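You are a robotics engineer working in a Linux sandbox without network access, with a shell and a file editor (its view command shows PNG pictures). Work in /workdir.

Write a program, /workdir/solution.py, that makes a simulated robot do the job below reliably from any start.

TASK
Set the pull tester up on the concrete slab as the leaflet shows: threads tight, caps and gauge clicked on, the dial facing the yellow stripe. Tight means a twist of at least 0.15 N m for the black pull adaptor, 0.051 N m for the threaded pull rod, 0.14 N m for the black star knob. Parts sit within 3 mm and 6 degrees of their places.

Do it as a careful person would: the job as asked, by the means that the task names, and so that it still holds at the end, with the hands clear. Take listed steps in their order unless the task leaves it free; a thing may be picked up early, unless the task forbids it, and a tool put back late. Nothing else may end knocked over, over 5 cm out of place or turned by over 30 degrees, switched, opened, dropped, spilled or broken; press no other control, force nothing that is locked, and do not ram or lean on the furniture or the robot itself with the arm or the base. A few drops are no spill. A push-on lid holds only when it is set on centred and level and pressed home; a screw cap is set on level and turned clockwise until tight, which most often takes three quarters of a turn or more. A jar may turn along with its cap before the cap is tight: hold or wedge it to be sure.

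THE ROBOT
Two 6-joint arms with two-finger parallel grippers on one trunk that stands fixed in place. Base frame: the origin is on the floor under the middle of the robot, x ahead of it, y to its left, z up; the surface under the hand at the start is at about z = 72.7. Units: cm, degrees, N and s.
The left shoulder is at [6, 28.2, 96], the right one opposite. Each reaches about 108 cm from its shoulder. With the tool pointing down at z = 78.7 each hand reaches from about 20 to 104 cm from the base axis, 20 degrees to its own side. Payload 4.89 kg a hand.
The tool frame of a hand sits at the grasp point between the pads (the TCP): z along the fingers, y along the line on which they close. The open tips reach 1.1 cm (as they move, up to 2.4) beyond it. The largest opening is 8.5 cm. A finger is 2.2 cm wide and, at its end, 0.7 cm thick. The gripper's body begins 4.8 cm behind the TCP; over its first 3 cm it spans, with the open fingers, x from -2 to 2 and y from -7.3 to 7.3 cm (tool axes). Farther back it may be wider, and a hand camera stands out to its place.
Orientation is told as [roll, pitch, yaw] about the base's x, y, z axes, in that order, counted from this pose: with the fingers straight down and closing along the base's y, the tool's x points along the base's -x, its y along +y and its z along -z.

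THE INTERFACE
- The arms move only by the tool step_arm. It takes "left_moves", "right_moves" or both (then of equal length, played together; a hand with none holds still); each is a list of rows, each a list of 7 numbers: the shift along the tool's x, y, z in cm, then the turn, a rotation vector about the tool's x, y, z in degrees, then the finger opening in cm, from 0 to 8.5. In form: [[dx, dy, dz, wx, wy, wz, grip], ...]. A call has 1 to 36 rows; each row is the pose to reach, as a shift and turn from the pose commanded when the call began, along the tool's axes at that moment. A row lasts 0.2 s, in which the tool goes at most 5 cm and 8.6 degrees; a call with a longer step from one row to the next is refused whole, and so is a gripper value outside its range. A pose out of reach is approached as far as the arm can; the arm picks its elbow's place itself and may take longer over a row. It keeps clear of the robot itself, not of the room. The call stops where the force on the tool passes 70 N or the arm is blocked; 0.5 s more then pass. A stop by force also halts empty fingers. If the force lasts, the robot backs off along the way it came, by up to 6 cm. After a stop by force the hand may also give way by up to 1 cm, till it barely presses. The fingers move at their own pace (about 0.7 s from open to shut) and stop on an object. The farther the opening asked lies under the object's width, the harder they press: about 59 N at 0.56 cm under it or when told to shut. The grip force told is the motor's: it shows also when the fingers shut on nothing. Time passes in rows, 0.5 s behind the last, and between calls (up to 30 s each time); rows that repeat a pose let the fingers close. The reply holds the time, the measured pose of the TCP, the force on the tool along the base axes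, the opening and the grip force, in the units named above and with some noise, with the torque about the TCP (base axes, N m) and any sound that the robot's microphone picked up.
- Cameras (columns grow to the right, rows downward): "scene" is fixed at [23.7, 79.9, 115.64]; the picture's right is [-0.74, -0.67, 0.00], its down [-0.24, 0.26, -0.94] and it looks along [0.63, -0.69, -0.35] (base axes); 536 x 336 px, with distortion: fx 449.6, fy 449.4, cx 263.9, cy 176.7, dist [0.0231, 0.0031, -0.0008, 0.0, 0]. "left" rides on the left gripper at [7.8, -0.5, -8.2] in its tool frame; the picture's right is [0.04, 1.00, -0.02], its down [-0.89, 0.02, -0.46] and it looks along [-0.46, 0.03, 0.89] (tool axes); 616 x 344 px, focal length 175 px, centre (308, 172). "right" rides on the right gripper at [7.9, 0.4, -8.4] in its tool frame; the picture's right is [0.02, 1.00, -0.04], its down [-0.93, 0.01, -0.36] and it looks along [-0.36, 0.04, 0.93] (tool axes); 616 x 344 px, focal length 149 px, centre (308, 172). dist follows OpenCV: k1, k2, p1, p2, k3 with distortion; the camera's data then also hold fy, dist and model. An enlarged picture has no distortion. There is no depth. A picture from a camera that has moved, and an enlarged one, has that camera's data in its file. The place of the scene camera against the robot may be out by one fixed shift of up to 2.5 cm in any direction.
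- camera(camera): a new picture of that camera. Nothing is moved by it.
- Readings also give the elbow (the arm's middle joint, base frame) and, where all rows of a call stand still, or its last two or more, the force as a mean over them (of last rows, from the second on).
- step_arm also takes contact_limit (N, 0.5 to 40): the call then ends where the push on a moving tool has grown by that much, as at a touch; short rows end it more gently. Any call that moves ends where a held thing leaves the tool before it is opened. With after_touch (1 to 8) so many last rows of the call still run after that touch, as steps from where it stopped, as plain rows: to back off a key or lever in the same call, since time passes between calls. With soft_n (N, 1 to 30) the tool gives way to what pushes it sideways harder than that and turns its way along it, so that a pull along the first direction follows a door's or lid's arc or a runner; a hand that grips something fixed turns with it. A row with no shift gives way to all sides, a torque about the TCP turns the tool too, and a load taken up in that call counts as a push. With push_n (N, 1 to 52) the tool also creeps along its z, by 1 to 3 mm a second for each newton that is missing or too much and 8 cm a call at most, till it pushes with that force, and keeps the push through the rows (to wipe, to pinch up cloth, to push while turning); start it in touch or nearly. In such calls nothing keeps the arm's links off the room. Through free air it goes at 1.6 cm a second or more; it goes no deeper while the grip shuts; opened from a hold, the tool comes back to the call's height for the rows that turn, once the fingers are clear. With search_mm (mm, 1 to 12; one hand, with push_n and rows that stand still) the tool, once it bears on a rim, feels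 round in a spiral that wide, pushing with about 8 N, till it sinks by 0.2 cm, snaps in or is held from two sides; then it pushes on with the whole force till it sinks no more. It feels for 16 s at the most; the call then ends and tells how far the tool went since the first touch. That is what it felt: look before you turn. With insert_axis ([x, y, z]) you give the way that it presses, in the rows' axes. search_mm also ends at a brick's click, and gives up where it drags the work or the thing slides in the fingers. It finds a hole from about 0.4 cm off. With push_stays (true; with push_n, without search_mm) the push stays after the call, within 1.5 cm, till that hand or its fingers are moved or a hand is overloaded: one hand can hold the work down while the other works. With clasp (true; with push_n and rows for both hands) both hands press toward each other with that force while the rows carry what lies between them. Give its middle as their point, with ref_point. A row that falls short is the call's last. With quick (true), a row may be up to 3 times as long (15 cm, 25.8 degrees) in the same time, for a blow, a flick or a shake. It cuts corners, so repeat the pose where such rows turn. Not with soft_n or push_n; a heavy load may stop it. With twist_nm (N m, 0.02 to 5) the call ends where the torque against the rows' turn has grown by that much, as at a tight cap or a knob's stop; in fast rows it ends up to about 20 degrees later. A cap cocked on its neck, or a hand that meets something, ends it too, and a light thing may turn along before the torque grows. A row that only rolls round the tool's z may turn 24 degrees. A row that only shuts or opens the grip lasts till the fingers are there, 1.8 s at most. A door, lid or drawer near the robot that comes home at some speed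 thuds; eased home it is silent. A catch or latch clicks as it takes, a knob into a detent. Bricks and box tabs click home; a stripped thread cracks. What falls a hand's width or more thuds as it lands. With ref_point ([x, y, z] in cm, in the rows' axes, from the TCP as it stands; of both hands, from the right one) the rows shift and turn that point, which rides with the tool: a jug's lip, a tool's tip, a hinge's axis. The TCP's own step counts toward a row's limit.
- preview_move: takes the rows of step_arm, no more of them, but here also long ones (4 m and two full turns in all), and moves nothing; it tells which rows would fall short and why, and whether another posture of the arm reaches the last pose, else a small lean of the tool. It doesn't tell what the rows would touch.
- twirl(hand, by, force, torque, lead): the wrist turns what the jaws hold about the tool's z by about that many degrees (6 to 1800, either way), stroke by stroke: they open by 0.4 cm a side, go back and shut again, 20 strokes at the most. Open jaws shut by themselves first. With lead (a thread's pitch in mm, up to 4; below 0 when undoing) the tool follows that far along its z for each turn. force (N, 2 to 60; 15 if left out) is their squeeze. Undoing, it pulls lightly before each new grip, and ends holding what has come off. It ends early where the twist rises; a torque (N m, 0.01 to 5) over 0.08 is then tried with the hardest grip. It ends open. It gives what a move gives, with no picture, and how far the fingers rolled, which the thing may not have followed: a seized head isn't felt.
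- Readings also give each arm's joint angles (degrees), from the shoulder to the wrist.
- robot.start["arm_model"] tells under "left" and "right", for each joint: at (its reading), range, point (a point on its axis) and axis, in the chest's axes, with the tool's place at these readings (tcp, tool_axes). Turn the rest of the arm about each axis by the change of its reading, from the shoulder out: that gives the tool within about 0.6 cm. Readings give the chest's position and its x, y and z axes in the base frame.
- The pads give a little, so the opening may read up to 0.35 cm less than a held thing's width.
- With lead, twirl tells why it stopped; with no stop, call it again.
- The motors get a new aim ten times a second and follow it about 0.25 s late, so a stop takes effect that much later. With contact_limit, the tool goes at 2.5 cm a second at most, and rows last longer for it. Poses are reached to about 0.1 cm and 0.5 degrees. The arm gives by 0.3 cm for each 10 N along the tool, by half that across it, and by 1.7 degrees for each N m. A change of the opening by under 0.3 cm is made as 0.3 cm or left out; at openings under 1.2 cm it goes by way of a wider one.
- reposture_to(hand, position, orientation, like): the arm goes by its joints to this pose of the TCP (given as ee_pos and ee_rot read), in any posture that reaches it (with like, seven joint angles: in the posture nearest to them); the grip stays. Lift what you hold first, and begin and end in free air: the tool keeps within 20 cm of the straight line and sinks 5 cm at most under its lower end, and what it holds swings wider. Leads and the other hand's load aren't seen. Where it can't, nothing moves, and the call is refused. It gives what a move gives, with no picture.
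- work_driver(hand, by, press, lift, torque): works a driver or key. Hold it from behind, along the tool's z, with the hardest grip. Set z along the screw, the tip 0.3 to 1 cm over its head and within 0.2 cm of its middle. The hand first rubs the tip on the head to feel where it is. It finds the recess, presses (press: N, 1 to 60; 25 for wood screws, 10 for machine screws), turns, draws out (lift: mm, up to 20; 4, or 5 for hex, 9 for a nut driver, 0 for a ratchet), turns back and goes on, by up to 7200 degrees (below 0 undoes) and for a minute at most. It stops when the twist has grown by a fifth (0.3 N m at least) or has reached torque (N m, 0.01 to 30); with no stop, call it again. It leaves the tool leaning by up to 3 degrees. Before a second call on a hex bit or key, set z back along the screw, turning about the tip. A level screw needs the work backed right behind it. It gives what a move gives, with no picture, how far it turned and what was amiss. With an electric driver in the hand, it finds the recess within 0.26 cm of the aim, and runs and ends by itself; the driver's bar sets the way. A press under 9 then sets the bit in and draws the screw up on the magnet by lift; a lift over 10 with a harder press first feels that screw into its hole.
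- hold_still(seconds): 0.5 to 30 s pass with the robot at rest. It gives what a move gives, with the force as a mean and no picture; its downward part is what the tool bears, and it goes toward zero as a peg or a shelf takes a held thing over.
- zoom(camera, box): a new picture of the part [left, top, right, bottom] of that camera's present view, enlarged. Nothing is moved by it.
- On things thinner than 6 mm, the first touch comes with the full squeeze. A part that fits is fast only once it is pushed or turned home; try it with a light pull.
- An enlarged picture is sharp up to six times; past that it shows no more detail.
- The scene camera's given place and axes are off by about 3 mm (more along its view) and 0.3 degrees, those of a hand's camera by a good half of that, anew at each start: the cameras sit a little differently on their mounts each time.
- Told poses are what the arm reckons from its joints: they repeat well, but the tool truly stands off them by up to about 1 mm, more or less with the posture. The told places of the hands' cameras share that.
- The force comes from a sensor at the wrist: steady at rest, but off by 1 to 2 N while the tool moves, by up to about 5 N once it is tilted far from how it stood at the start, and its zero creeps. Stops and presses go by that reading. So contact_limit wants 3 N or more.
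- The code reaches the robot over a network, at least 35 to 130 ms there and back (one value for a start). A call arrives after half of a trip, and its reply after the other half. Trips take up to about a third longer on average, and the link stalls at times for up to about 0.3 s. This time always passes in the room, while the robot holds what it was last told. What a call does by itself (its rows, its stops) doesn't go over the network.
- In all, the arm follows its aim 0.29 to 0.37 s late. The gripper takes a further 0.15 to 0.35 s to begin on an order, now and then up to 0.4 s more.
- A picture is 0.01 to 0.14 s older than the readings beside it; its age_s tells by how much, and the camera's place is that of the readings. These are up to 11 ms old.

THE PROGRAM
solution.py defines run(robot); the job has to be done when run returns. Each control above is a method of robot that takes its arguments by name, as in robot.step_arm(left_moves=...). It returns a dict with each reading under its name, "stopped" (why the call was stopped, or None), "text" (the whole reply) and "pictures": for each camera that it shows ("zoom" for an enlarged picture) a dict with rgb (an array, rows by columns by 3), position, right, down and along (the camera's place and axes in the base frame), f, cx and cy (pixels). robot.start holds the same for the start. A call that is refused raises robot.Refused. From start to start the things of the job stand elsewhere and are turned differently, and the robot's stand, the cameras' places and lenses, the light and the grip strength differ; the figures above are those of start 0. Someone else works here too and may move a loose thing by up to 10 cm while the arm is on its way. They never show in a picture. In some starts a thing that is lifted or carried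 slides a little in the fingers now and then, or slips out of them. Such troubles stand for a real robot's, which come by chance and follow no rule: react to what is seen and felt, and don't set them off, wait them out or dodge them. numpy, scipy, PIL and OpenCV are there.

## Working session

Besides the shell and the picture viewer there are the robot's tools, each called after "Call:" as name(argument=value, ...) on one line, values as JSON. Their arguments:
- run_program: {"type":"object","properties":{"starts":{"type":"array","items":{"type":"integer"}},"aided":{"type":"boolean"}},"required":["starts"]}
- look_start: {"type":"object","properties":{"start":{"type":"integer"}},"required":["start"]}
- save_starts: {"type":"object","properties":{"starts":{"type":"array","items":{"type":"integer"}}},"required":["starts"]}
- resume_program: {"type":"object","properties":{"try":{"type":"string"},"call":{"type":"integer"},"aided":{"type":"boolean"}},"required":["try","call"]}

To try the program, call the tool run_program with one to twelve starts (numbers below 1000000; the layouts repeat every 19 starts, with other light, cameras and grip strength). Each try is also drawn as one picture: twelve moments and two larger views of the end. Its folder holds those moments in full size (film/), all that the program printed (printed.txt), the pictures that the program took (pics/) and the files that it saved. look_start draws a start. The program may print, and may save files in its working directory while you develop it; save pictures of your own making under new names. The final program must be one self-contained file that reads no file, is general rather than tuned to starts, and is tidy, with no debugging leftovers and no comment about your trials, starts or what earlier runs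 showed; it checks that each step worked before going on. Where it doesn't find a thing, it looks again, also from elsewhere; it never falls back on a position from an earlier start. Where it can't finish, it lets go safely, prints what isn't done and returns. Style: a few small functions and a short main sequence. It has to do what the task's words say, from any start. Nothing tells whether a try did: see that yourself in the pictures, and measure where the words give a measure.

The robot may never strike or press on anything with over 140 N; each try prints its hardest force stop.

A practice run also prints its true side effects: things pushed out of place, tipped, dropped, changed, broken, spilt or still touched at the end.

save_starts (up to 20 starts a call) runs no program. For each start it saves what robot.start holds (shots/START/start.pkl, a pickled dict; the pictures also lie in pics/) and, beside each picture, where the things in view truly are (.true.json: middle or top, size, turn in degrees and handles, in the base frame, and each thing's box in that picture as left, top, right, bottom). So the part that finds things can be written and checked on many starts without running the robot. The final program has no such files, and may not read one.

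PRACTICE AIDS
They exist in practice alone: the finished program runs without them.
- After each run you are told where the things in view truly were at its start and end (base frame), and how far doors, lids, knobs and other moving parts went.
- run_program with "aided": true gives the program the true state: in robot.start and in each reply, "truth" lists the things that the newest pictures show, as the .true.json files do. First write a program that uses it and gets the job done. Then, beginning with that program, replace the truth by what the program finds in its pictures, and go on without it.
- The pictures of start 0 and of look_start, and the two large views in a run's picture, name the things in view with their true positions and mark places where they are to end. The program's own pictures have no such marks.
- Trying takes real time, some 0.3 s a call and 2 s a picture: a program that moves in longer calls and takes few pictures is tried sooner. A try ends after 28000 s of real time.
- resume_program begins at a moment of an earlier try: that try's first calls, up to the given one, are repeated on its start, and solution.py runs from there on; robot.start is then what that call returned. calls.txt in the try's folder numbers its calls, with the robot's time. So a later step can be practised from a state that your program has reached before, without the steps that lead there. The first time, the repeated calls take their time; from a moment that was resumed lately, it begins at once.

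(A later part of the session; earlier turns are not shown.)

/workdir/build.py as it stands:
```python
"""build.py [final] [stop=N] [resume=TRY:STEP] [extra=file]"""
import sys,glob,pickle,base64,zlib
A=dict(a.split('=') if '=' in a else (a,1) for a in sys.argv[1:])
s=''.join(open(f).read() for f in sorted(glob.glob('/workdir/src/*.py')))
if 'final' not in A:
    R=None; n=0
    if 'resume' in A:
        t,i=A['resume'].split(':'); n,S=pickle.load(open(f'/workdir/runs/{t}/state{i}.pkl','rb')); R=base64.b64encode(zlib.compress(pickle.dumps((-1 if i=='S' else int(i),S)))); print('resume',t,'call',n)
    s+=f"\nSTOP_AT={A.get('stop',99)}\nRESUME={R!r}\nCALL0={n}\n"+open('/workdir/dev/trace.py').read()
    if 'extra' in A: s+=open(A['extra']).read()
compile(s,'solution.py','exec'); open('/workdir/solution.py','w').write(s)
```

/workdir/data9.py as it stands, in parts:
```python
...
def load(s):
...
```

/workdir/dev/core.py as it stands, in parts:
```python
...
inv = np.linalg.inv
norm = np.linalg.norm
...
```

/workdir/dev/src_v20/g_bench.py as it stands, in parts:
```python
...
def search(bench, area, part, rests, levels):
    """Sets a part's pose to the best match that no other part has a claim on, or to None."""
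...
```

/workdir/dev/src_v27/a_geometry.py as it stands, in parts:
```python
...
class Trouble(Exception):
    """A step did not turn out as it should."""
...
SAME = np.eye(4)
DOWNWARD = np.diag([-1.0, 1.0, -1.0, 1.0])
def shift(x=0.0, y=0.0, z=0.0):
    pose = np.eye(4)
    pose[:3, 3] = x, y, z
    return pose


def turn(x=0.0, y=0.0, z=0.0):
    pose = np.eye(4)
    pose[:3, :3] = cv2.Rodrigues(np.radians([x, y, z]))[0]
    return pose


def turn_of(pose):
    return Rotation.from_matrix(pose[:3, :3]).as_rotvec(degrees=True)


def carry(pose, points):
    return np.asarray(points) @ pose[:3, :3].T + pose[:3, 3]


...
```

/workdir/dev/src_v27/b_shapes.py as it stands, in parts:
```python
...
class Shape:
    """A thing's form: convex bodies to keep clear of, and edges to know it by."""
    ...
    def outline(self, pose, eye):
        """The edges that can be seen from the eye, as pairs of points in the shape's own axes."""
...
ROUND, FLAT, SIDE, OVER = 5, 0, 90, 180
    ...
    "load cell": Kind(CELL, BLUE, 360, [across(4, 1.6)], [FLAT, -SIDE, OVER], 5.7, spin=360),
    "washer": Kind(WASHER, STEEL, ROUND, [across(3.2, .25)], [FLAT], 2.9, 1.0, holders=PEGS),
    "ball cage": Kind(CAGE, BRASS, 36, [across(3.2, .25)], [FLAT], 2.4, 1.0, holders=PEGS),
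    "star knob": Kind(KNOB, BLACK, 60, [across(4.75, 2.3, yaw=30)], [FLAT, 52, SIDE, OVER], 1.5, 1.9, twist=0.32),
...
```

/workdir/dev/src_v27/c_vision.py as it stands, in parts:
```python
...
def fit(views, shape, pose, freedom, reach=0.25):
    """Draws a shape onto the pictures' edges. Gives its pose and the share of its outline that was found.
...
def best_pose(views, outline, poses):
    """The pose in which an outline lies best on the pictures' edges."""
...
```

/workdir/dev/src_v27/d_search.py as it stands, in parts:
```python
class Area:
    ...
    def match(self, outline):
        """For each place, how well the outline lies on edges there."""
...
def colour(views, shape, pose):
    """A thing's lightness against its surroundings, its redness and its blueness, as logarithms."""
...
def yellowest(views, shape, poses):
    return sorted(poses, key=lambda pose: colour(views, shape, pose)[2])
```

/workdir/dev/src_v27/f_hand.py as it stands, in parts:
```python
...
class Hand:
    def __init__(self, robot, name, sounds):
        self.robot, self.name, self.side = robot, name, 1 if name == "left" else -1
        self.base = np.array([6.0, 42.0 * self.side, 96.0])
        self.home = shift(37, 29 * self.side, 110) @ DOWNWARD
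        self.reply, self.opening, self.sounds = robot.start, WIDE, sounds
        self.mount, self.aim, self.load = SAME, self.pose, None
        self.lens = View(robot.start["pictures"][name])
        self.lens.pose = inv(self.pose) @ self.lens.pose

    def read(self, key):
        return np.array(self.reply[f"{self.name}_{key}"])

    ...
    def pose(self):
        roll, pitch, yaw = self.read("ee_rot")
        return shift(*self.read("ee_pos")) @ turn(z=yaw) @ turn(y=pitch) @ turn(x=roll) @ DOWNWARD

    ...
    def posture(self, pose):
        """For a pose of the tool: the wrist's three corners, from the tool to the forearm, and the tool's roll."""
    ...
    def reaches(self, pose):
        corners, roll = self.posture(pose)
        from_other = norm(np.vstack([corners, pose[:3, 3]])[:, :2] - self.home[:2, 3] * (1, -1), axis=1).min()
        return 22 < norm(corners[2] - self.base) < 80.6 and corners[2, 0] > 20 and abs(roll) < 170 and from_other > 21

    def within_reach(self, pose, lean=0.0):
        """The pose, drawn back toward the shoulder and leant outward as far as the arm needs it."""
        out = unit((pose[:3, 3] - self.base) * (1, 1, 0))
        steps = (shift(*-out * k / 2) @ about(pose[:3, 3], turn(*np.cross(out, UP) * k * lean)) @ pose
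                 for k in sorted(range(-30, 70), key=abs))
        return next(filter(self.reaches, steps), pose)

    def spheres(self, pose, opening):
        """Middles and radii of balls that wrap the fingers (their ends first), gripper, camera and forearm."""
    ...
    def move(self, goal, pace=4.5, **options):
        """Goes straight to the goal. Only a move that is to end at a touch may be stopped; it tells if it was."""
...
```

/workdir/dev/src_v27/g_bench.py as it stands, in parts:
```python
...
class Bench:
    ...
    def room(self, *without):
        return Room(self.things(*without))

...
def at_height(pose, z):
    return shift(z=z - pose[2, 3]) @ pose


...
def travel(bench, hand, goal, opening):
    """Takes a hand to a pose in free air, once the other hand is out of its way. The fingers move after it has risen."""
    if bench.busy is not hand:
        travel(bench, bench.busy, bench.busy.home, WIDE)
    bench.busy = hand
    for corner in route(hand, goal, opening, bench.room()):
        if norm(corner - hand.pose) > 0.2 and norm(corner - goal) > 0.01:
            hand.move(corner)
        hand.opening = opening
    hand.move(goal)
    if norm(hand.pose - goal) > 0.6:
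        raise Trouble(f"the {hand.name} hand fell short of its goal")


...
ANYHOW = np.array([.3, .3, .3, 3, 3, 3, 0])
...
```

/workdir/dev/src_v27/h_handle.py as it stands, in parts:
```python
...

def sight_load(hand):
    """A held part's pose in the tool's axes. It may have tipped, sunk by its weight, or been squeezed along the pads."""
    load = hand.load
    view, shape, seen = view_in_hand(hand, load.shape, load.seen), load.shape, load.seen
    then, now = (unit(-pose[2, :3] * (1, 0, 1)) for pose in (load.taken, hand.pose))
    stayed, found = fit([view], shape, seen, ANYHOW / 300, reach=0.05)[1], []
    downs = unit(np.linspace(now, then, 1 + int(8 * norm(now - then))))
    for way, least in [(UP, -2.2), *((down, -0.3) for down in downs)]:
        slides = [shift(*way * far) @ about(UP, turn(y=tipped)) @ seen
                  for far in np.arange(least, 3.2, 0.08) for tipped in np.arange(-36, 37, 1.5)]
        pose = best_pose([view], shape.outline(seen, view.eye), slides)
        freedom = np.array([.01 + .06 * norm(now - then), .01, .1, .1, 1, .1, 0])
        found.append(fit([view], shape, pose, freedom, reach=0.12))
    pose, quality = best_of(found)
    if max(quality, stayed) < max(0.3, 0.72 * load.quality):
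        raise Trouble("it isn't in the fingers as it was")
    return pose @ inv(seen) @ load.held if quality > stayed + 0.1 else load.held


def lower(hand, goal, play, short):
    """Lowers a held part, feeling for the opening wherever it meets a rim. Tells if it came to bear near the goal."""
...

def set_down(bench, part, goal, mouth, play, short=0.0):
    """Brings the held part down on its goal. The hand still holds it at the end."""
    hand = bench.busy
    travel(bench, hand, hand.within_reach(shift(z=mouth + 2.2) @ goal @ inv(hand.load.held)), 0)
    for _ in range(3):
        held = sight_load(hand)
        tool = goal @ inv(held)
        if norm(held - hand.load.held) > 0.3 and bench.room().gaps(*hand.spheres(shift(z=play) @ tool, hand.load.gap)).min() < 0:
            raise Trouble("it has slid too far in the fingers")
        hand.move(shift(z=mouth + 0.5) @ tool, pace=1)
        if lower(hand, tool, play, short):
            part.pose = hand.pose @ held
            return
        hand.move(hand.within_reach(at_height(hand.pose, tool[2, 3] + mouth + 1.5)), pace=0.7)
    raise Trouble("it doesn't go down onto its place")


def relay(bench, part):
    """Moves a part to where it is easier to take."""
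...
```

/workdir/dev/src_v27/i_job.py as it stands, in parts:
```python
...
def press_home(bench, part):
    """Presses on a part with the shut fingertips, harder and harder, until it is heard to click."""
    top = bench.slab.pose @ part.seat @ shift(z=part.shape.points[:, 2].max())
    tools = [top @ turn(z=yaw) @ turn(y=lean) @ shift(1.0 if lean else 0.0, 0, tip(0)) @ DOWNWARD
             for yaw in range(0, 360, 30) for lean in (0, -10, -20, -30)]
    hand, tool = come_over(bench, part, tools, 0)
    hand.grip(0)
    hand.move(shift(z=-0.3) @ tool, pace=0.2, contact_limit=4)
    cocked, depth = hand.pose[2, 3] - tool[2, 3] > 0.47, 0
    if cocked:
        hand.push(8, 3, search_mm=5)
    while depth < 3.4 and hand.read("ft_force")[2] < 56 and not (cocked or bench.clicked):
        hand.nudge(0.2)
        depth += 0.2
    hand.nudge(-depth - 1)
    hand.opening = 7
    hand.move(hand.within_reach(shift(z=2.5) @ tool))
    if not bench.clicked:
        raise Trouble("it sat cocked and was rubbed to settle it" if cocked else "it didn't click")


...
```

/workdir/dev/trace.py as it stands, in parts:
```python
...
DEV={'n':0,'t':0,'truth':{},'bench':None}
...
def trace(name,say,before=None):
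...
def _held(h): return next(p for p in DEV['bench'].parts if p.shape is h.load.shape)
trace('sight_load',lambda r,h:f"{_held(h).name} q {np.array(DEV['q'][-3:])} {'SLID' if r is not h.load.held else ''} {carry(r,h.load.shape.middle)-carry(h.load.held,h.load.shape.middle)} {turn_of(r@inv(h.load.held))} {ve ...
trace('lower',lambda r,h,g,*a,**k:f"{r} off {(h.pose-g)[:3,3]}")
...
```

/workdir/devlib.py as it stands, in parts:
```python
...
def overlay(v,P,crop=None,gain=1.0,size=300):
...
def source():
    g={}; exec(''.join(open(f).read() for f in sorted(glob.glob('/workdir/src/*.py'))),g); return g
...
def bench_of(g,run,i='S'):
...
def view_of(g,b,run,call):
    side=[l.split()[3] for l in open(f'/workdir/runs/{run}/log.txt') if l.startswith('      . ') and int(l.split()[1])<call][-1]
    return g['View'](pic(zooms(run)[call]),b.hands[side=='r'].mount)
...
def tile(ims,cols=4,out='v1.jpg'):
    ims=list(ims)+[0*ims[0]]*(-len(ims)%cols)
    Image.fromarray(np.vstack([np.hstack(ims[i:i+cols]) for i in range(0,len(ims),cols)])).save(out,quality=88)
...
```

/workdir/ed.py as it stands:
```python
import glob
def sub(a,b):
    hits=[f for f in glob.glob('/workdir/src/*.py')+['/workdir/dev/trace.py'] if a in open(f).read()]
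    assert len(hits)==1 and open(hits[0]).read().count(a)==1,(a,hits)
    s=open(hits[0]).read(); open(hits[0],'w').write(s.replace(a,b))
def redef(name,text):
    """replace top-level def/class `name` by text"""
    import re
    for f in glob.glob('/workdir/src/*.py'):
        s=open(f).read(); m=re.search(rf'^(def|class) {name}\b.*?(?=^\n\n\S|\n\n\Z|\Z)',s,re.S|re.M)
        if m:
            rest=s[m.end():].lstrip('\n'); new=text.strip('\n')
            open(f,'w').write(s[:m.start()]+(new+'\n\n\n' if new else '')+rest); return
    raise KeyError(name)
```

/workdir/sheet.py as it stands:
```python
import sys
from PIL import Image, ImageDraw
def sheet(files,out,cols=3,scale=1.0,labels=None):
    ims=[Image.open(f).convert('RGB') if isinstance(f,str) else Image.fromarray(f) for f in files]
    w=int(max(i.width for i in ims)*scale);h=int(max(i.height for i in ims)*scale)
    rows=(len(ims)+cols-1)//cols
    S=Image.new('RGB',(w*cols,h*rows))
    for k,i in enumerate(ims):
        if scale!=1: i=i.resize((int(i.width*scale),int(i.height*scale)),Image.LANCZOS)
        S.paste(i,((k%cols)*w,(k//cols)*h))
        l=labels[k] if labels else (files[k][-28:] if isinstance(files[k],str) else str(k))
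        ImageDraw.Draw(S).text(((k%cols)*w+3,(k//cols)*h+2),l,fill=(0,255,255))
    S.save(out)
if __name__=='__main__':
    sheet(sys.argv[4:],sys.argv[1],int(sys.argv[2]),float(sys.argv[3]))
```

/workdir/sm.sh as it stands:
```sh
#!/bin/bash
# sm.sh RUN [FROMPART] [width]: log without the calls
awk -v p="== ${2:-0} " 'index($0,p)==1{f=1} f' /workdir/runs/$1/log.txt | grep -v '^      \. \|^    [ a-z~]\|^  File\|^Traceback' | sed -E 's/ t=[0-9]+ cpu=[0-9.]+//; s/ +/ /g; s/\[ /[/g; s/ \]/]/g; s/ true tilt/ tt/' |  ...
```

View /workdir/v1.jpg

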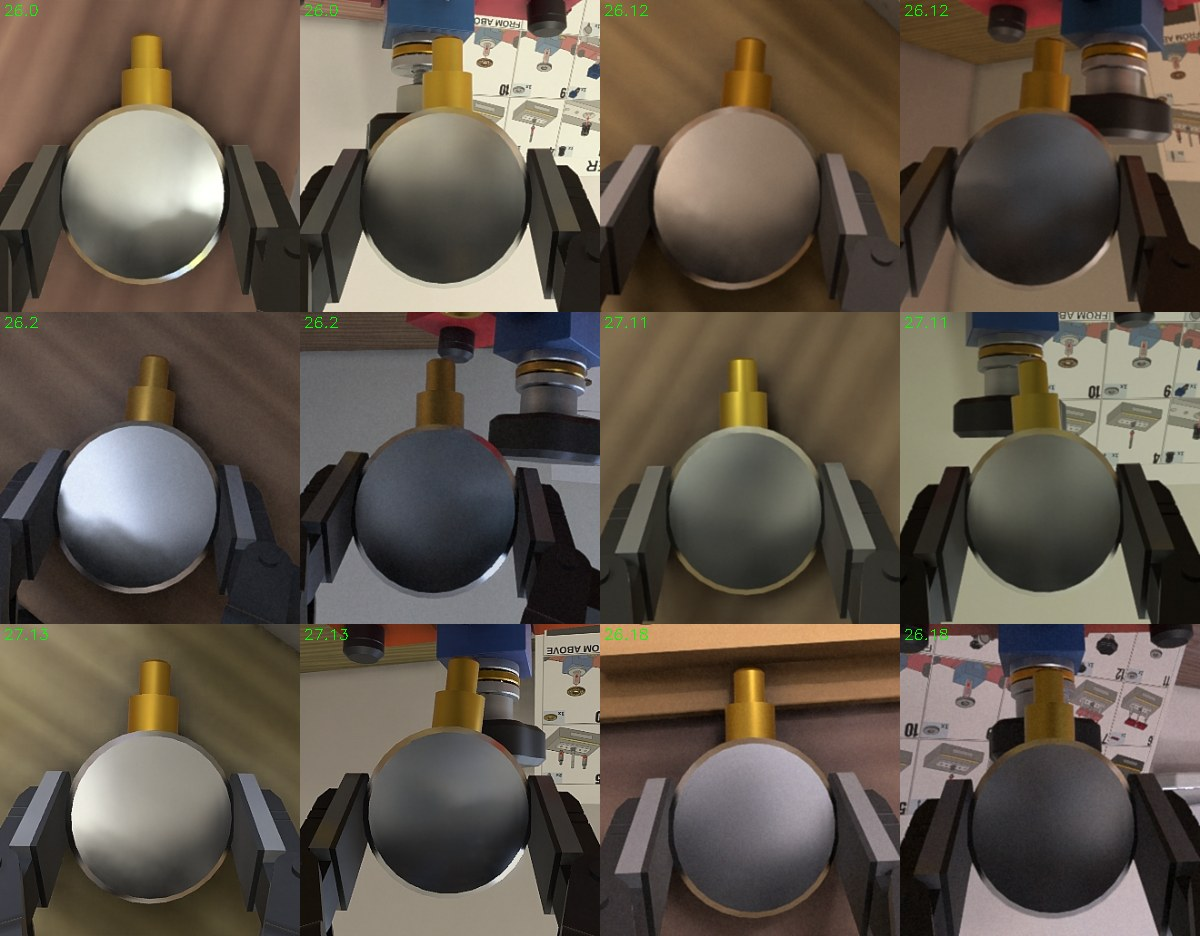

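```bash
cd /workdir && for s in 7 13 17; do ./sm.sh 027_start$s 10 190 | sed -n '1,/^== 11/p' | grep -E 'plan_|sight_load|lower|!!|seek'; done; grep -B7 'fell short' runs/027_start7/log.txt | cut -c1-330 | sed 's/, /,/g'
```

```text
 plan_seating [457] ball cage right grasp [0. 0. 1.66] pick [61.27 -14.55 75.86] yaw 23.4 tilt 0.0 put [63.35 7.2 92.14] yaw 30.0 tilt 0.0
 sight_load [470] ball cage q [0.27 0.71 0.52] SLID [-0.01 0.01 -0.46] [0.03 -0.77 -0.08] err [-0.18 -0.02 -0.1] tt 0
 seek [508] ball cage [61.34 -14.57 74.02] yaw 170.5 tilt 2.4 err [0.03 0.02 -0.2] tt 0
 plan_seating [508] ball cage right grasp [-0. -0. 1.89] pick [61.26 -14.59 75.91] yaw 26.5 tilt 2.4 put [63.38 7.27 92.37] yaw 30.2 tilt 0.0
 sight_load [523] ball cage q [0.67 0.77 0.77] [0. 0. 0.] [-0. -0. 0.] err [-0.02 0.05 -0.25] tt 3
 lower [525] True off [0.04 -0.03 0.36]
 plan_seating [545] ball cage right grasp [0. 0. 1.6] pick [69.9 -26.72 76.99] yaw -15.5 tilt 0.0 put [76.28 7.29 94.24] yaw 27.9 tilt 0.0
 sight_load [558] ball cage q [0.44 0.75 0.73] SLID [-0.02 0.01 -0.39] [-0.03 -1.09 0.08] err [0. 0.1 -0.11] tt 0
 seek [599] ball cage [69.91 -26.72 75.38] yaw -91.6 tilt 0.0 err [0.01 0.08 -0.12] tt 0
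 plan_seating [599] ball cage right grasp [0. 0. 1.6] pick [69.91 -26.72 76.99] yaw 16.4 tilt 0.0 put [76.21 7.22 94.24] yaw 28.1 tilt 0.0
 sight_load [615] ball cage q [0.35 0.81 0.81] SLID [-0.01 0. -0.26] [0.02 -0.79 -0.04] err [-0.09 0.13 -0.15] tt 0
 lower [619] False off [-0.08 -0.09 1.1]
 sight_load [621] ball cage q [0.35 0.81 0.81] SLID [-0.02 -0.01 -0.23] [0.02 -1.51 -0.06] err [-0.1 0.07 -0.15] tt 0
 lower [623] True off [-0.03 -0.07 1.06]
 plan_seating [471] ball cage right grasp [0. 0. 1.73] pick [54.13 -21.3 75.52] yaw -0.1 tilt 0.0 put [62.41 11.41 90.52] yaw 32.9 tilt 0.0
 sight_load [484] ball cage q [0.41 0.79 0.79] SLID [-0.02 -0.01 -0.32] [0.04 -0.29 -0.08] err [-0.03 0.03 -0.12] tt 0
 seek [525] ball cage [54.16 -21.42 73.78] yaw -105.8 tilt 0.0 err [0.06 0.18 -0.06] tt 0
 plan_seating [525] ball cage right grasp [0. 0. 1.73] pick [54.16 -21.42 75.52] yaw 2.2 tilt 0.0 put [62.34 11.4 90.52] yaw 32.9 tilt 0.0
 sight_load [540] ball cage q [0.81 0.82 0.81] [0. 0. 0.] [0. -0. -0.] err [-0.01 0.08 -0.16] tt 0
 lower [542] True off [0.03 -0.04 0.61]
  confirm [628 t=1301 cpu=0.6] star knob q 0.73 off [ 0.02 -0.03  0.01] yaw 18.2 tilt 0.0 err [-0.03  0.08 -0.  ] true tilt 0 []
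== 13 gauge call 628 t=1301.1
  plan_seating [628 t=1301 cpu=0.3] gauge right grasp [-0.9   0.    1.26] pick [ 41.8  -27.21  74.51] yaw 159.7 tilt 60.0 put [56.58  5.17 94.95] yaw 29.7 tilt 30.0
      . 629 1303.2 r  [63.38,7.16,100.23] [-0.2,0.1,-27.3] F [0.5,0.4,-0.9] T -0.02 g 6.4 0.0 right joints allow a turn about the tool's z of: [110.0,-230.0]
      . 630 1307.8 r  [51.2,-14.28,100.3] [-36.5,14.6,88.5] F [0.5,1.2,0.6] T -0.15 g 6.72 0.1 right joints allow a turn about the tool's z of: [240.0,-100.0]
      . 631 1310.9 r  [44.57,-26.05,100.29] [0.4,59.9,159.8] F [-0.1,1.4,0.9] T -0.18 g 6.72 0.1 right joints allow a turn about the tool's z of: [320.0,-20.0]
      . 632 1312.5 r  [42.31,-27.05,82.06] [-0.1,60.2,159.4] F [-0.2,0.9,1.4] T -0.12 g 6.72 0.0 right hand out of reach,approached as far as the arm can: row 5 (row 5: the arm would meet the robo right joints allow a turn about the tool's z of: [320.0,-20.0]
The gauge: the right hand fell short of its goal.
```

```bash
cd /workdir && cat > t24.py <<'E'
from devlib import *
import re
g=source(); globals().update({k:v for k,v in g.items() if k[0]!='_'})
b=bench_of(g,'027_start7'); ok=[]; bad=[]
for f in sorted(glob.glob('runs/0[12]*/log.txt')):
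    for l in open(f):
        m=re.match(r'      \. (\d+) [\d.]+ ([lr]) (?:\{.*?\})? ?(\[.*?\]) (\[.*?\]) F',l)
        if not m: continue
        p,r=eval(m.group(3)),eval(m.group(4))
        if p[0]>52 and 'would meet' not in l: continue
        h=b.hands[m.group(2)=='r']; P=shift(*p)@turn(z=r[2])@turn(y=r[1])@turn(x=r[0])@DOWNWARD
        c,roll=h.posture(P); d=norm(c[2]-h.base); c=c*(1,h.side,1)
        (bad if 'would meet' in l else ok).append((f.split('/')[1],m.group(1),c,d,roll,p,r))
for x in bad[-14:]: print(x[0],x[1],x[2].round(0).tolist(),round(x[3]),round(x[4]),x[6])
print(len(ok),len(bad)); ref=bad[-1][2]
seen=set()
for x in sorted(ok,key=lambda x:norm(x[2]-ref))[:60]:
    if x[0] not in seen and len(seen)<6: seen.add(x[0]); print('ok',x[0],x[1],x[2].round(0).tolist(),round(x[3]),round(x[4]),x[6])
E
python3 t24.py | sed 's/\.0//g; s/, /,/g'
```

```text
021_start7 444 [[22,20,94],[16,23,86],[22,35,86]] 20 153 [0,60.1,159.4]
022_start7 683 [[23,20,94],[17,22,86],[22,35,86]] 20 153 [0.2,59.8,158.8]
027_start7 632 [[23,20,94],[17,22,86],[22,34,86]] 21 153 [-0.1,60.2,159.4]
5123 3
ok 027_start7 633 [[23,20,94],[17,22,86],[22,34,86]] 21 153 [-0.1,60.2,159.4]
ok 022_start7 684 [[23,20,94],[17,22,86],[22,35,86]] 20 153 [0.3,59.8,158.8]
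ok 021_start7 445 [[22,20,94],[16,23,86],[22,35,86]] 20 153 [0,60.1,159.4]
ok 026_start17 502 [[25,15,95],[18,20,90],[25,31,90]] 23 0 [0.2,-35.1,-30.3]
ok 026_start12 123 [[30,16,99],[21,20,99],[27,32,99]] 23 -70 [0.1,-0.3,-95.4]
ok 022_start12 118 [[30,16,99],[21,20,99],[27,32,99]] 23 -69 [0.1,0,-94.9]
```

```bash
cd /workdir && cat > e31.py <<'E'
from ed import *
sub('''        return 22 < norm(corners[2] - self.base) < 80.6 and corners[2, 0] > 20 and abs(roll) < 170 and from_other > 21
''','''        out = corners[2] - self.base
        return (22 < norm(out) < 80.6 and norm(out[:2]) > 19 and out[0] > 14 and abs(roll) < 170 and from_other > 21
                and all(norm((pose - other) * (1, 1, 1, 0.05)) > 0.3 for other in self.missed))
''')
sub("        self.mount, self.aim, self.load = SAME, self.pose, None\n","        self.mount, self.aim, self.load, self.missed = SAME, self.pose, None, []\n")
sub('''    if norm(hand.pose - goal) > 0.6:
''','''    if norm(hand.pose - goal) > 0.6:
        hand.missed.append(goal)
''')
sub("[FLAT], 2.9, 1.0, holders","[FLAT], 2.9, 1.35, holders")
sub("[FLAT], 2.4, 1.0, holders","[FLAT], 2.4, 1.5, holders")
sub("def sight_load(hand):","def sight_load(hand, brass):")
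sub('''    return pose @ inv(seen) @ load.held if quality > stayed + 0.1 else load.held
''','''    held = pose @ inv(seen) @ load.held if quality > stayed + 0.1 else load.held
    if brass:
        rolled = [held @ turn(x=angle) for angle in np.arange(-20, 20, 0.25)]
        held = best_pose([view], Shape(shape.bodies[brass]).outline(held, view.eye), rolled)
    return held
''')
redef('set_down','''
def set_down(bench, part, goal, mouth, play, short=0.0):
    """Brings the held part down on its goal. The hand still holds it at the end."""
    hand, in_view = bench.busy, mouth + (5 if part.kind.brass else 2)
    travel(bench, hand, hand.within_reach(shift(z=in_view) @ goal @ inv(hand.load.held)), 0)
    for _ in range(3):
        held = sight_load(hand, part.kind.brass)
        tool = goal @ inv(held)
        gaps = bench.room().gaps(*hand.spheres(shift(z=play) @ tool, hand.load.gap))
        if norm(held - hand.load.held) > 0.3 and gaps.min() < 0:
            raise Trouble("it has slid too far in the fingers")
        hand.move(shift(z=mouth + 0.5) @ tool, pace=1)
        if lower(hand, tool, play, short):
            part.pose = hand.pose @ held
            return
        hand.move(hand.within_reach(at_height(hand.pose, tool[2, 3] + in_view)), pace=0.7)
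    raise Trouble("it doesn't go down onto its place")
''')
sub('''    hand.move(shift(z=-0.3) @ tool, pace=0.2, contact_limit=4)
''','''    if not hand.move(shift(z=-0.8) @ tool, pace=0.2, contact_limit=4):
        part.pose = None
        raise Trouble("it is no longer on its seat")
''')
sub("trace('sight_load',lambda r,h:","trace('sight_load',lambda r,h,*a:")
E
python3 e31.py && python3 build.py && cat > t25.py <<'E'
from devlib import *
import re
g=source(); globals().update({k:v for k,v in g.items() if k[0]!='_'})
ims=[]
for f in sorted(glob.glob('runs/02[67]*/log.txt')):
    run=f.split('/')[1]; L=open(f).read().split('\n')
    I=[i for i,l in enumerate(L) if l.startswith('  sight_load [') and 'gauge' in l]
    if not I: continue
    i=I[-1]; c=int(re.search(r'\[(\d+)',L[i]).group(1)); b=bench_of(g,run,13); part=b.parts[-1]
    m=re.match(r'      \. (\d+) [\d.]+ ([lr]) (?:\{.*?\})? ?(\[.*?\]) (\[.*?\]) F',L[i-1]); p,r=eval(m.group(3)),eval(m.group(4)); P=shift(*p)@turn(z=r[2])@turn(y=r[1])@turn(x=r[0])@DOWNWARD
    m=re.match(r'      \. (\d+) [\d.]+ ([lr]) (?:\{.*?\})? ?(\[.*?\]) (\[.*?\]) F',L[i+1]); p,r=eval(m.group(3)),eval(m.group(4)); Q=shift(*p)@turn(z=r[2])@turn(y=r[1])@turn(x=r[0])@DOWNWARD
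    gr=[float(x) for x in re.search(r'grasp \[(.*?)\]',[l for l in L[:i] if 'plan_seating' in l][-1]).group(1).split()]
    held=inv(Q)@b.slab.pose@part.seat; held[:3,3]=-held[:3,:3]@gr
    v=view_of(g,b,run,c); v.pose=inv(P)@v.pose
    A=np.arange(-20,20,.25); rolled=[held@turn(x=a) for a in A]
    h2=best_pose([v],Shape(part.shape.bodies[:2]).outline(held,v.eye),rolled)
    print(run[1:].replace('_start','.'),round(turn_of(inv(held)@h2)[0],1),'tt',L[i].split()[-1],end='; ')
E
python3 t25.py
```

```text
26.0 16.8 tt 4; 26.12 8.8 tt 3; 26.15 -15.5 tt 4; 26.18 -17.2 tt 3; 26.2 14.8 tt 5; 26.3 -7.5 tt 1; 26.5 -1.3 tt 0; 26.8 -20.0 tt 0; 26.9 -13.5 tt 0; 27.1 19.8 tt 0; 27.10 -1.5 tt 0; 27.11 19.7 tt 4; 27.13 -20.0 tt 6; 27.14 -11.7 tt 0; 27.16 19.8 tt 0; 27.17 3.0 tt 9; 27.4 19.8 tt 0; 27.6 -8.0 tt 0; 27.7 9.0 tt 0; 
```

```bash
cd /workdir && cat >> t25.py <<'E'
    if len(ims)<4: ims.append(cv2.resize(overlay(v,carry(held,part.shape.outline(held,v.eye)[:,0])),(462,258))); print(held.round(2).tolist(),gr)
tile(ims,cols=2)
E
python3 t25.py | cut -c1-200 | head -3
```

```text
26.0 16.8 tt 4; [[0.56, 0.14, -0.82, 1.02], [0.25, -0.97, 0.0, 0.28], [-0.79, -0.21, -0.58, -0.61], [0.0, 0.0, 0.0, 1.0]] [-1.12, 0.0, 0.48]
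26.12 8.8 tt 3; [[0.49, -0.29, -0.82, 0.88], [-0.5, -0.87, 0.0, -0.54], [-0.71, 0.41, -0.57, -0.52], [0.0, 0.0, 0.0, 1.0]] [-1.07, 0.0, 0.43]
26.15 -15.5 tt 4; [[0.49, 0.28, -0.83, 0.93], [0.5, -0.87, 0.0, 0.55], [-0.72, -0.41, -0.56, -0.53], [0.0, 0.0, 0.0, 1.0]] [-1.11, 0.0, 0.47]
```

View /workdir/v1.jpg

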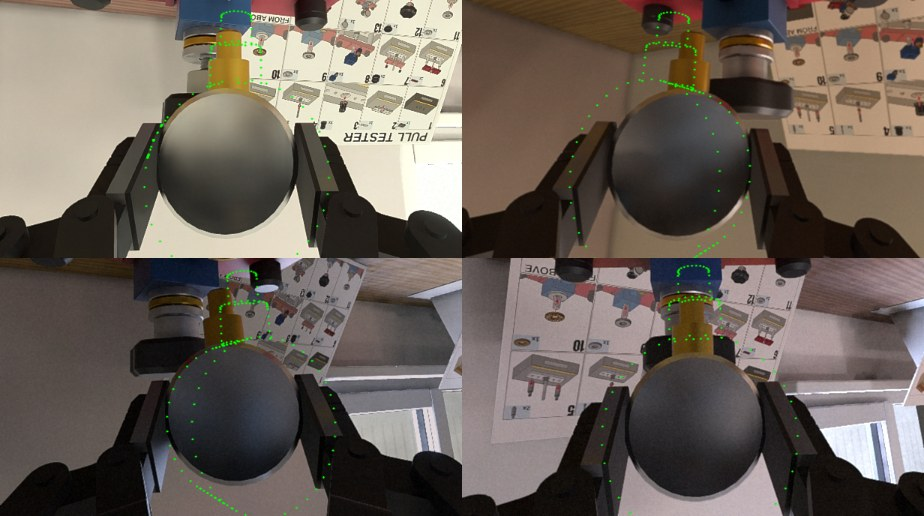

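```bash
cd /workdir && python3 - <<'E'
s=open('t25.py').read()
s=s.replace("held=inv(Q)@b.slab.pose@part.seat; held[:3,3]=-held[:3,:3]@gr","held=inv(shift(*gr)@turn(y=-np.degrees(np.arccos(-Q[2,2])))@DOWNWARD)")
s=s.replace("; print(held.round(2).tolist(),gr)","")
open('t25.py','w').write(s)
E
python3 t25.py
```

```text
26.0 -0.5 tt 4; 26.12 1.0 tt 3; 26.15 -4.2 tt 4; 26.18 0.3 tt 3; 26.2 -5.0 tt 5; 26.3 14.3 tt 1; 26.5 -0.7 tt 0; 26.8 -0.8 tt 0; 26.9 0.2 tt 0; 27.1 -0.2 tt 0; 27.10 -0.5 tt 0; 27.11 -3.5 tt 4; 27.13 5.2 tt 6; 27.14 -0.2 tt 0; 27.16 0.2 tt 0; 27.17 2.8 tt 9; 27.4 0.0 tt 0; 27.6 -0.5 tt 0; 27.7 -0.7 tt 0; 
```

```bash
cd /workdir && python3 - <<'E'
s=open('t25.py').read()
s=s.replace("'tt',L[i].split()[-1],end","'tt',L[i].split()[-1],round(fit([v],Shape(part.shape.bodies[:2]),h2,ANYHOW/300,reach=.05)[1],2),colour([v],Shape(part.shape.bodies[:2]),h2)[2].round(1),end")
s=s.replace("if len(ims)<4:","if run in('026_start3','026_start0'):")
open('t25.py','w').write(s)
E
python3 t25.py
```

```text
26.0 -0.5 tt 4 0.38 -1.1; 26.12 1.0 tt 3 0.44 -1.3; 26.15 -4.2 tt 4 0.4 -1.1; 26.18 0.3 tt 3 0.47 -1.0; 26.2 -5.0 tt 5 0.3 -0.7; 26.3 14.3 tt 1 0.38 -0.1; 26.5 -0.7 tt 0 0.51 -0.9; 26.8 -0.8 tt 0 0.46 -1.1; 26.9 0.2 tt 0 0.51 -1.3; 27.1 -0.2 tt 0 0.51 -0.9; 27.10 -0.5 tt 0 0.5 -0.7; 27.11 -3.5 tt 4 0.46 -1.1; 27.13 5.2 tt 6 0.23 -1.1; 27.14 -0.2 tt 0 0.5 -1.4; 27.16 0.2 tt 0 0.41 -1.3; 27.17 2.8 tt 9 0.38 -0.0; 27.4 0.0 tt 0 0.43 -1.0; 27.6 -0.5 tt 0 0.36 -0.5; 27.7 -0.7 tt 0 0.43 -1.3; 
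```

View /workdir/v1.jpg

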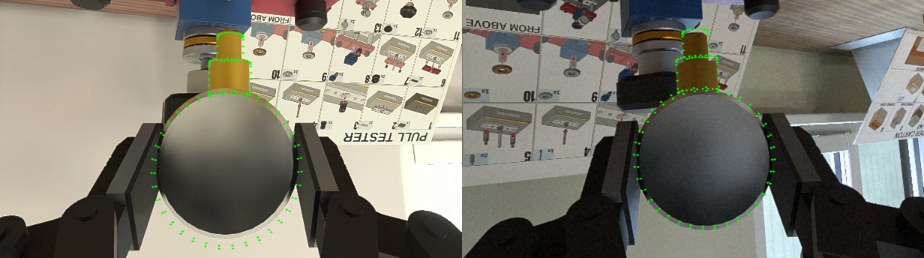

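```bash
cd /workdir && python3 - <<'E'
from ed import *
sub('''        rolled = [held @ turn(x=angle) for angle in np.arange(-20, 20, 0.25)]
        held = best_pose([view], Shape(shape.bodies[brass]).outline(held, view.eye), rolled)
''','''        stem, rolled = Shape(shape.bodies[brass]), [held @ turn(x=angle / 2) for angle in range(-50, 51)]
        held = best_pose([view], stem.outline(held, view.eye), yellowest([view], stem, rolled)[:26])
''')
sub('''"""A held part's pose in the tool's axes. It may have tipped, sunk by its weight, or been squeezed along the pads."""''','''"""A held part's pose in the tool's axes. It may have tipped, sunk, crept along the pads, or rolled between them."""''')
s=open('t25.py').read()
s=s.replace("v.eye),rolled)","v.eye),yellowest([v],Shape(part.shape.bodies[:2]),rolled)[:52])")
open('t25.py','w').write(s)
E
python3 t25.py; cat dev/rub.py; cat dev/drops.py | head -40
```

```text
26.0 -0.5 tt 4 0.38 -1.1; 26.12 1.0 tt 3 0.44 -1.3; 26.15 -4.2 tt 4 0.4 -1.1; 26.18 0.3 tt 3 0.47 -1.0; 26.2 -5.0 tt 5 0.3 -0.7; 26.3 -0.5 tt 1 0.37 -1.1; 26.5 -0.7 tt 0 0.51 -0.9; 26.8 -0.8 tt 0 0.46 -1.1; 26.9 0.2 tt 0 0.51 -1.3; 27.1 -0.2 tt 0 0.51 -0.9; 27.10 -0.5 tt 0 0.5 -0.7; 27.11 -3.5 tt 4 0.46 -1.1; 27.13 5.2 tt 6 0.23 -1.1; 27.14 -0.2 tt 0 0.5 -1.4; 27.16 0.2 tt 0 0.41 -1.3; 27.17 5.8 tt 9 0.37 -0.0; 27.4 0.0 tt 0 0.43 -1.0; 27.6 -0.5 tt 0 0.36 -0.5; 27.7 -0.7 tt 0 0.43 -1.3; 
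def _run(robot):
    b=Bench(robot); h=min(b.hands,key=lambda h:h.read('finger_gap')); h.grip(0)
    for k in range(8): h.step([[0,0,-.12,0,0,0]])
    h.look(h.pose[:3,3]-9*UP,14); print(DEV['truth'].get('slab'),DEV['truth'].get('gauge'))
    h.move(shift(z=-1.3)@h.pose,pace=.04,contact_limit=3)
    for k in range(5): h.step([[0,0,.06,0,0,0]])
    h.grip(5)

fetch_early=lambda b:None
DROPS=[]
def persist(bench,part):
    i=bench.parts.index(part); print('== ',i,part.name); room=[t for t in bench.fixtures+bench.parts if t is not part]
    plan=part.pose is not None and plan_seating(bench,part,room)
    if not plan: return
    if i==0 and DEV['rng'].random()<.5:
        try: return install(bench,part)
        except Trouble: return
    hand=plan.hand; top=shift(z=part.kind.mouth*bench.size+2.2)@plan.goal
    d=(top-part.pose)[:3,3]; DEV['drop']=DEV['rng'].uniform(5,norm(d[:2])+d[2]-1)
    try:
        for _ in range(2):
            r=take(bench,part,plan)
            if r: break
        if not r: return
        travel(bench,hand,hand.within_reach(top@plan.grasp),part)
    except Trouble as e: print(e)
    DEV['drop']=None; point=hand.pose[:3,3]; hand.load=hand.load[:0]; hand.grip(min(8.5,hand.read('finger_gap')+SPARE)); part.pose=None
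    rec=dict(i=i,point=point,state=state(bench),looks=[],t=DEV['t'])
    h=min(bench.hands,key=lambda h:norm(h.base-point)); h.opening=8.5; centre=np.r_[point[:2],bench.table]; name=part.name.split()[-1]
    def mine(L):
        L=[t for t in L if t['name'].split()[-1]==name and all(norm(o.middle-t['centre'])>1 for o in bench.parts if o.pose is not None and o.name==part.name)]
        return L[0] if L else None
    t=None
    for x,y in ((-3,-7),(13,-7),(13,7),(-3,7)):
        place=np.clip(centre[:2]+(x,y),(30,min(centre[1],-33)),200)
        travel(bench,h,h.within_reach(shift(*place,HIGH)@DOWNWARD,lean=1))
        h.look(centre,17); t=mine(DEV['last']) or t; a=DEV['n']
        if t: h.look(np.array(t['centre']),part.shape.radius+3)
        rec['looks'].append((h.name,a,DEV['n'],t,DEV['t']))
    h.robot.hold_still(seconds=10); h.robot.camera(camera=h.name); t=mine(DEV['last'])
    if not t: h.robot.camera(camera='scene'); t=mine(DEV['last'])
    rec['end']=(t,DEV['t']); DROPS.append(rec); pickle.dump(DROPS,open('drops.pkl','wb')); sys.stdout.flush()
    if t:
        P=resting(part.shape,SIDE if 30<t['tilt']<150 else FLAT,0); P=turn(z=t['yaw']-90*(part.name in FACING_STRIPE))@P
        part.pose=shift(*np.array(t['centre'])-carry(P,part.shape.middle))@P
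```

```bash
cd /workdir && cat > dev/inject.py <<'E'

_take=take; TESTED=set()
def take(bench,part,plan):
    DEV['drop']=None; way=(plan.goal-part.pose)[:3,3]; r=_take(bench,part,plan)
    if r and id(part) not in TESTED:
        TESTED.add(id(part))
        if DEV['rng'].random()<{'pull rod':.6,'bridge':.5,'load cell':.4,'gauge':.4,'washer':.15,'foot plate':.2}.get(part.name,.25):
            DEV['drop']=DEV['rng'].uniform(3,norm(way[:2])+way[2]); print('  INJECT',part.name,round(DEV['drop']))
    return r
E
python3 build.py extra=dev/inject.py; cp -r src dev/src_v28; grep -h -B0 'slipped out' runs/02[0267]*/log.txt | grep '^The' | sort | uniq -c | sed 's/: it.*//' | tr -s ' \n' ' '
```

```text
 4 The adaptor 3 The bridge 1 The cap 2 The foot plate 4 The gauge 1 The leg 5 The load cell 4 The star knob 
```

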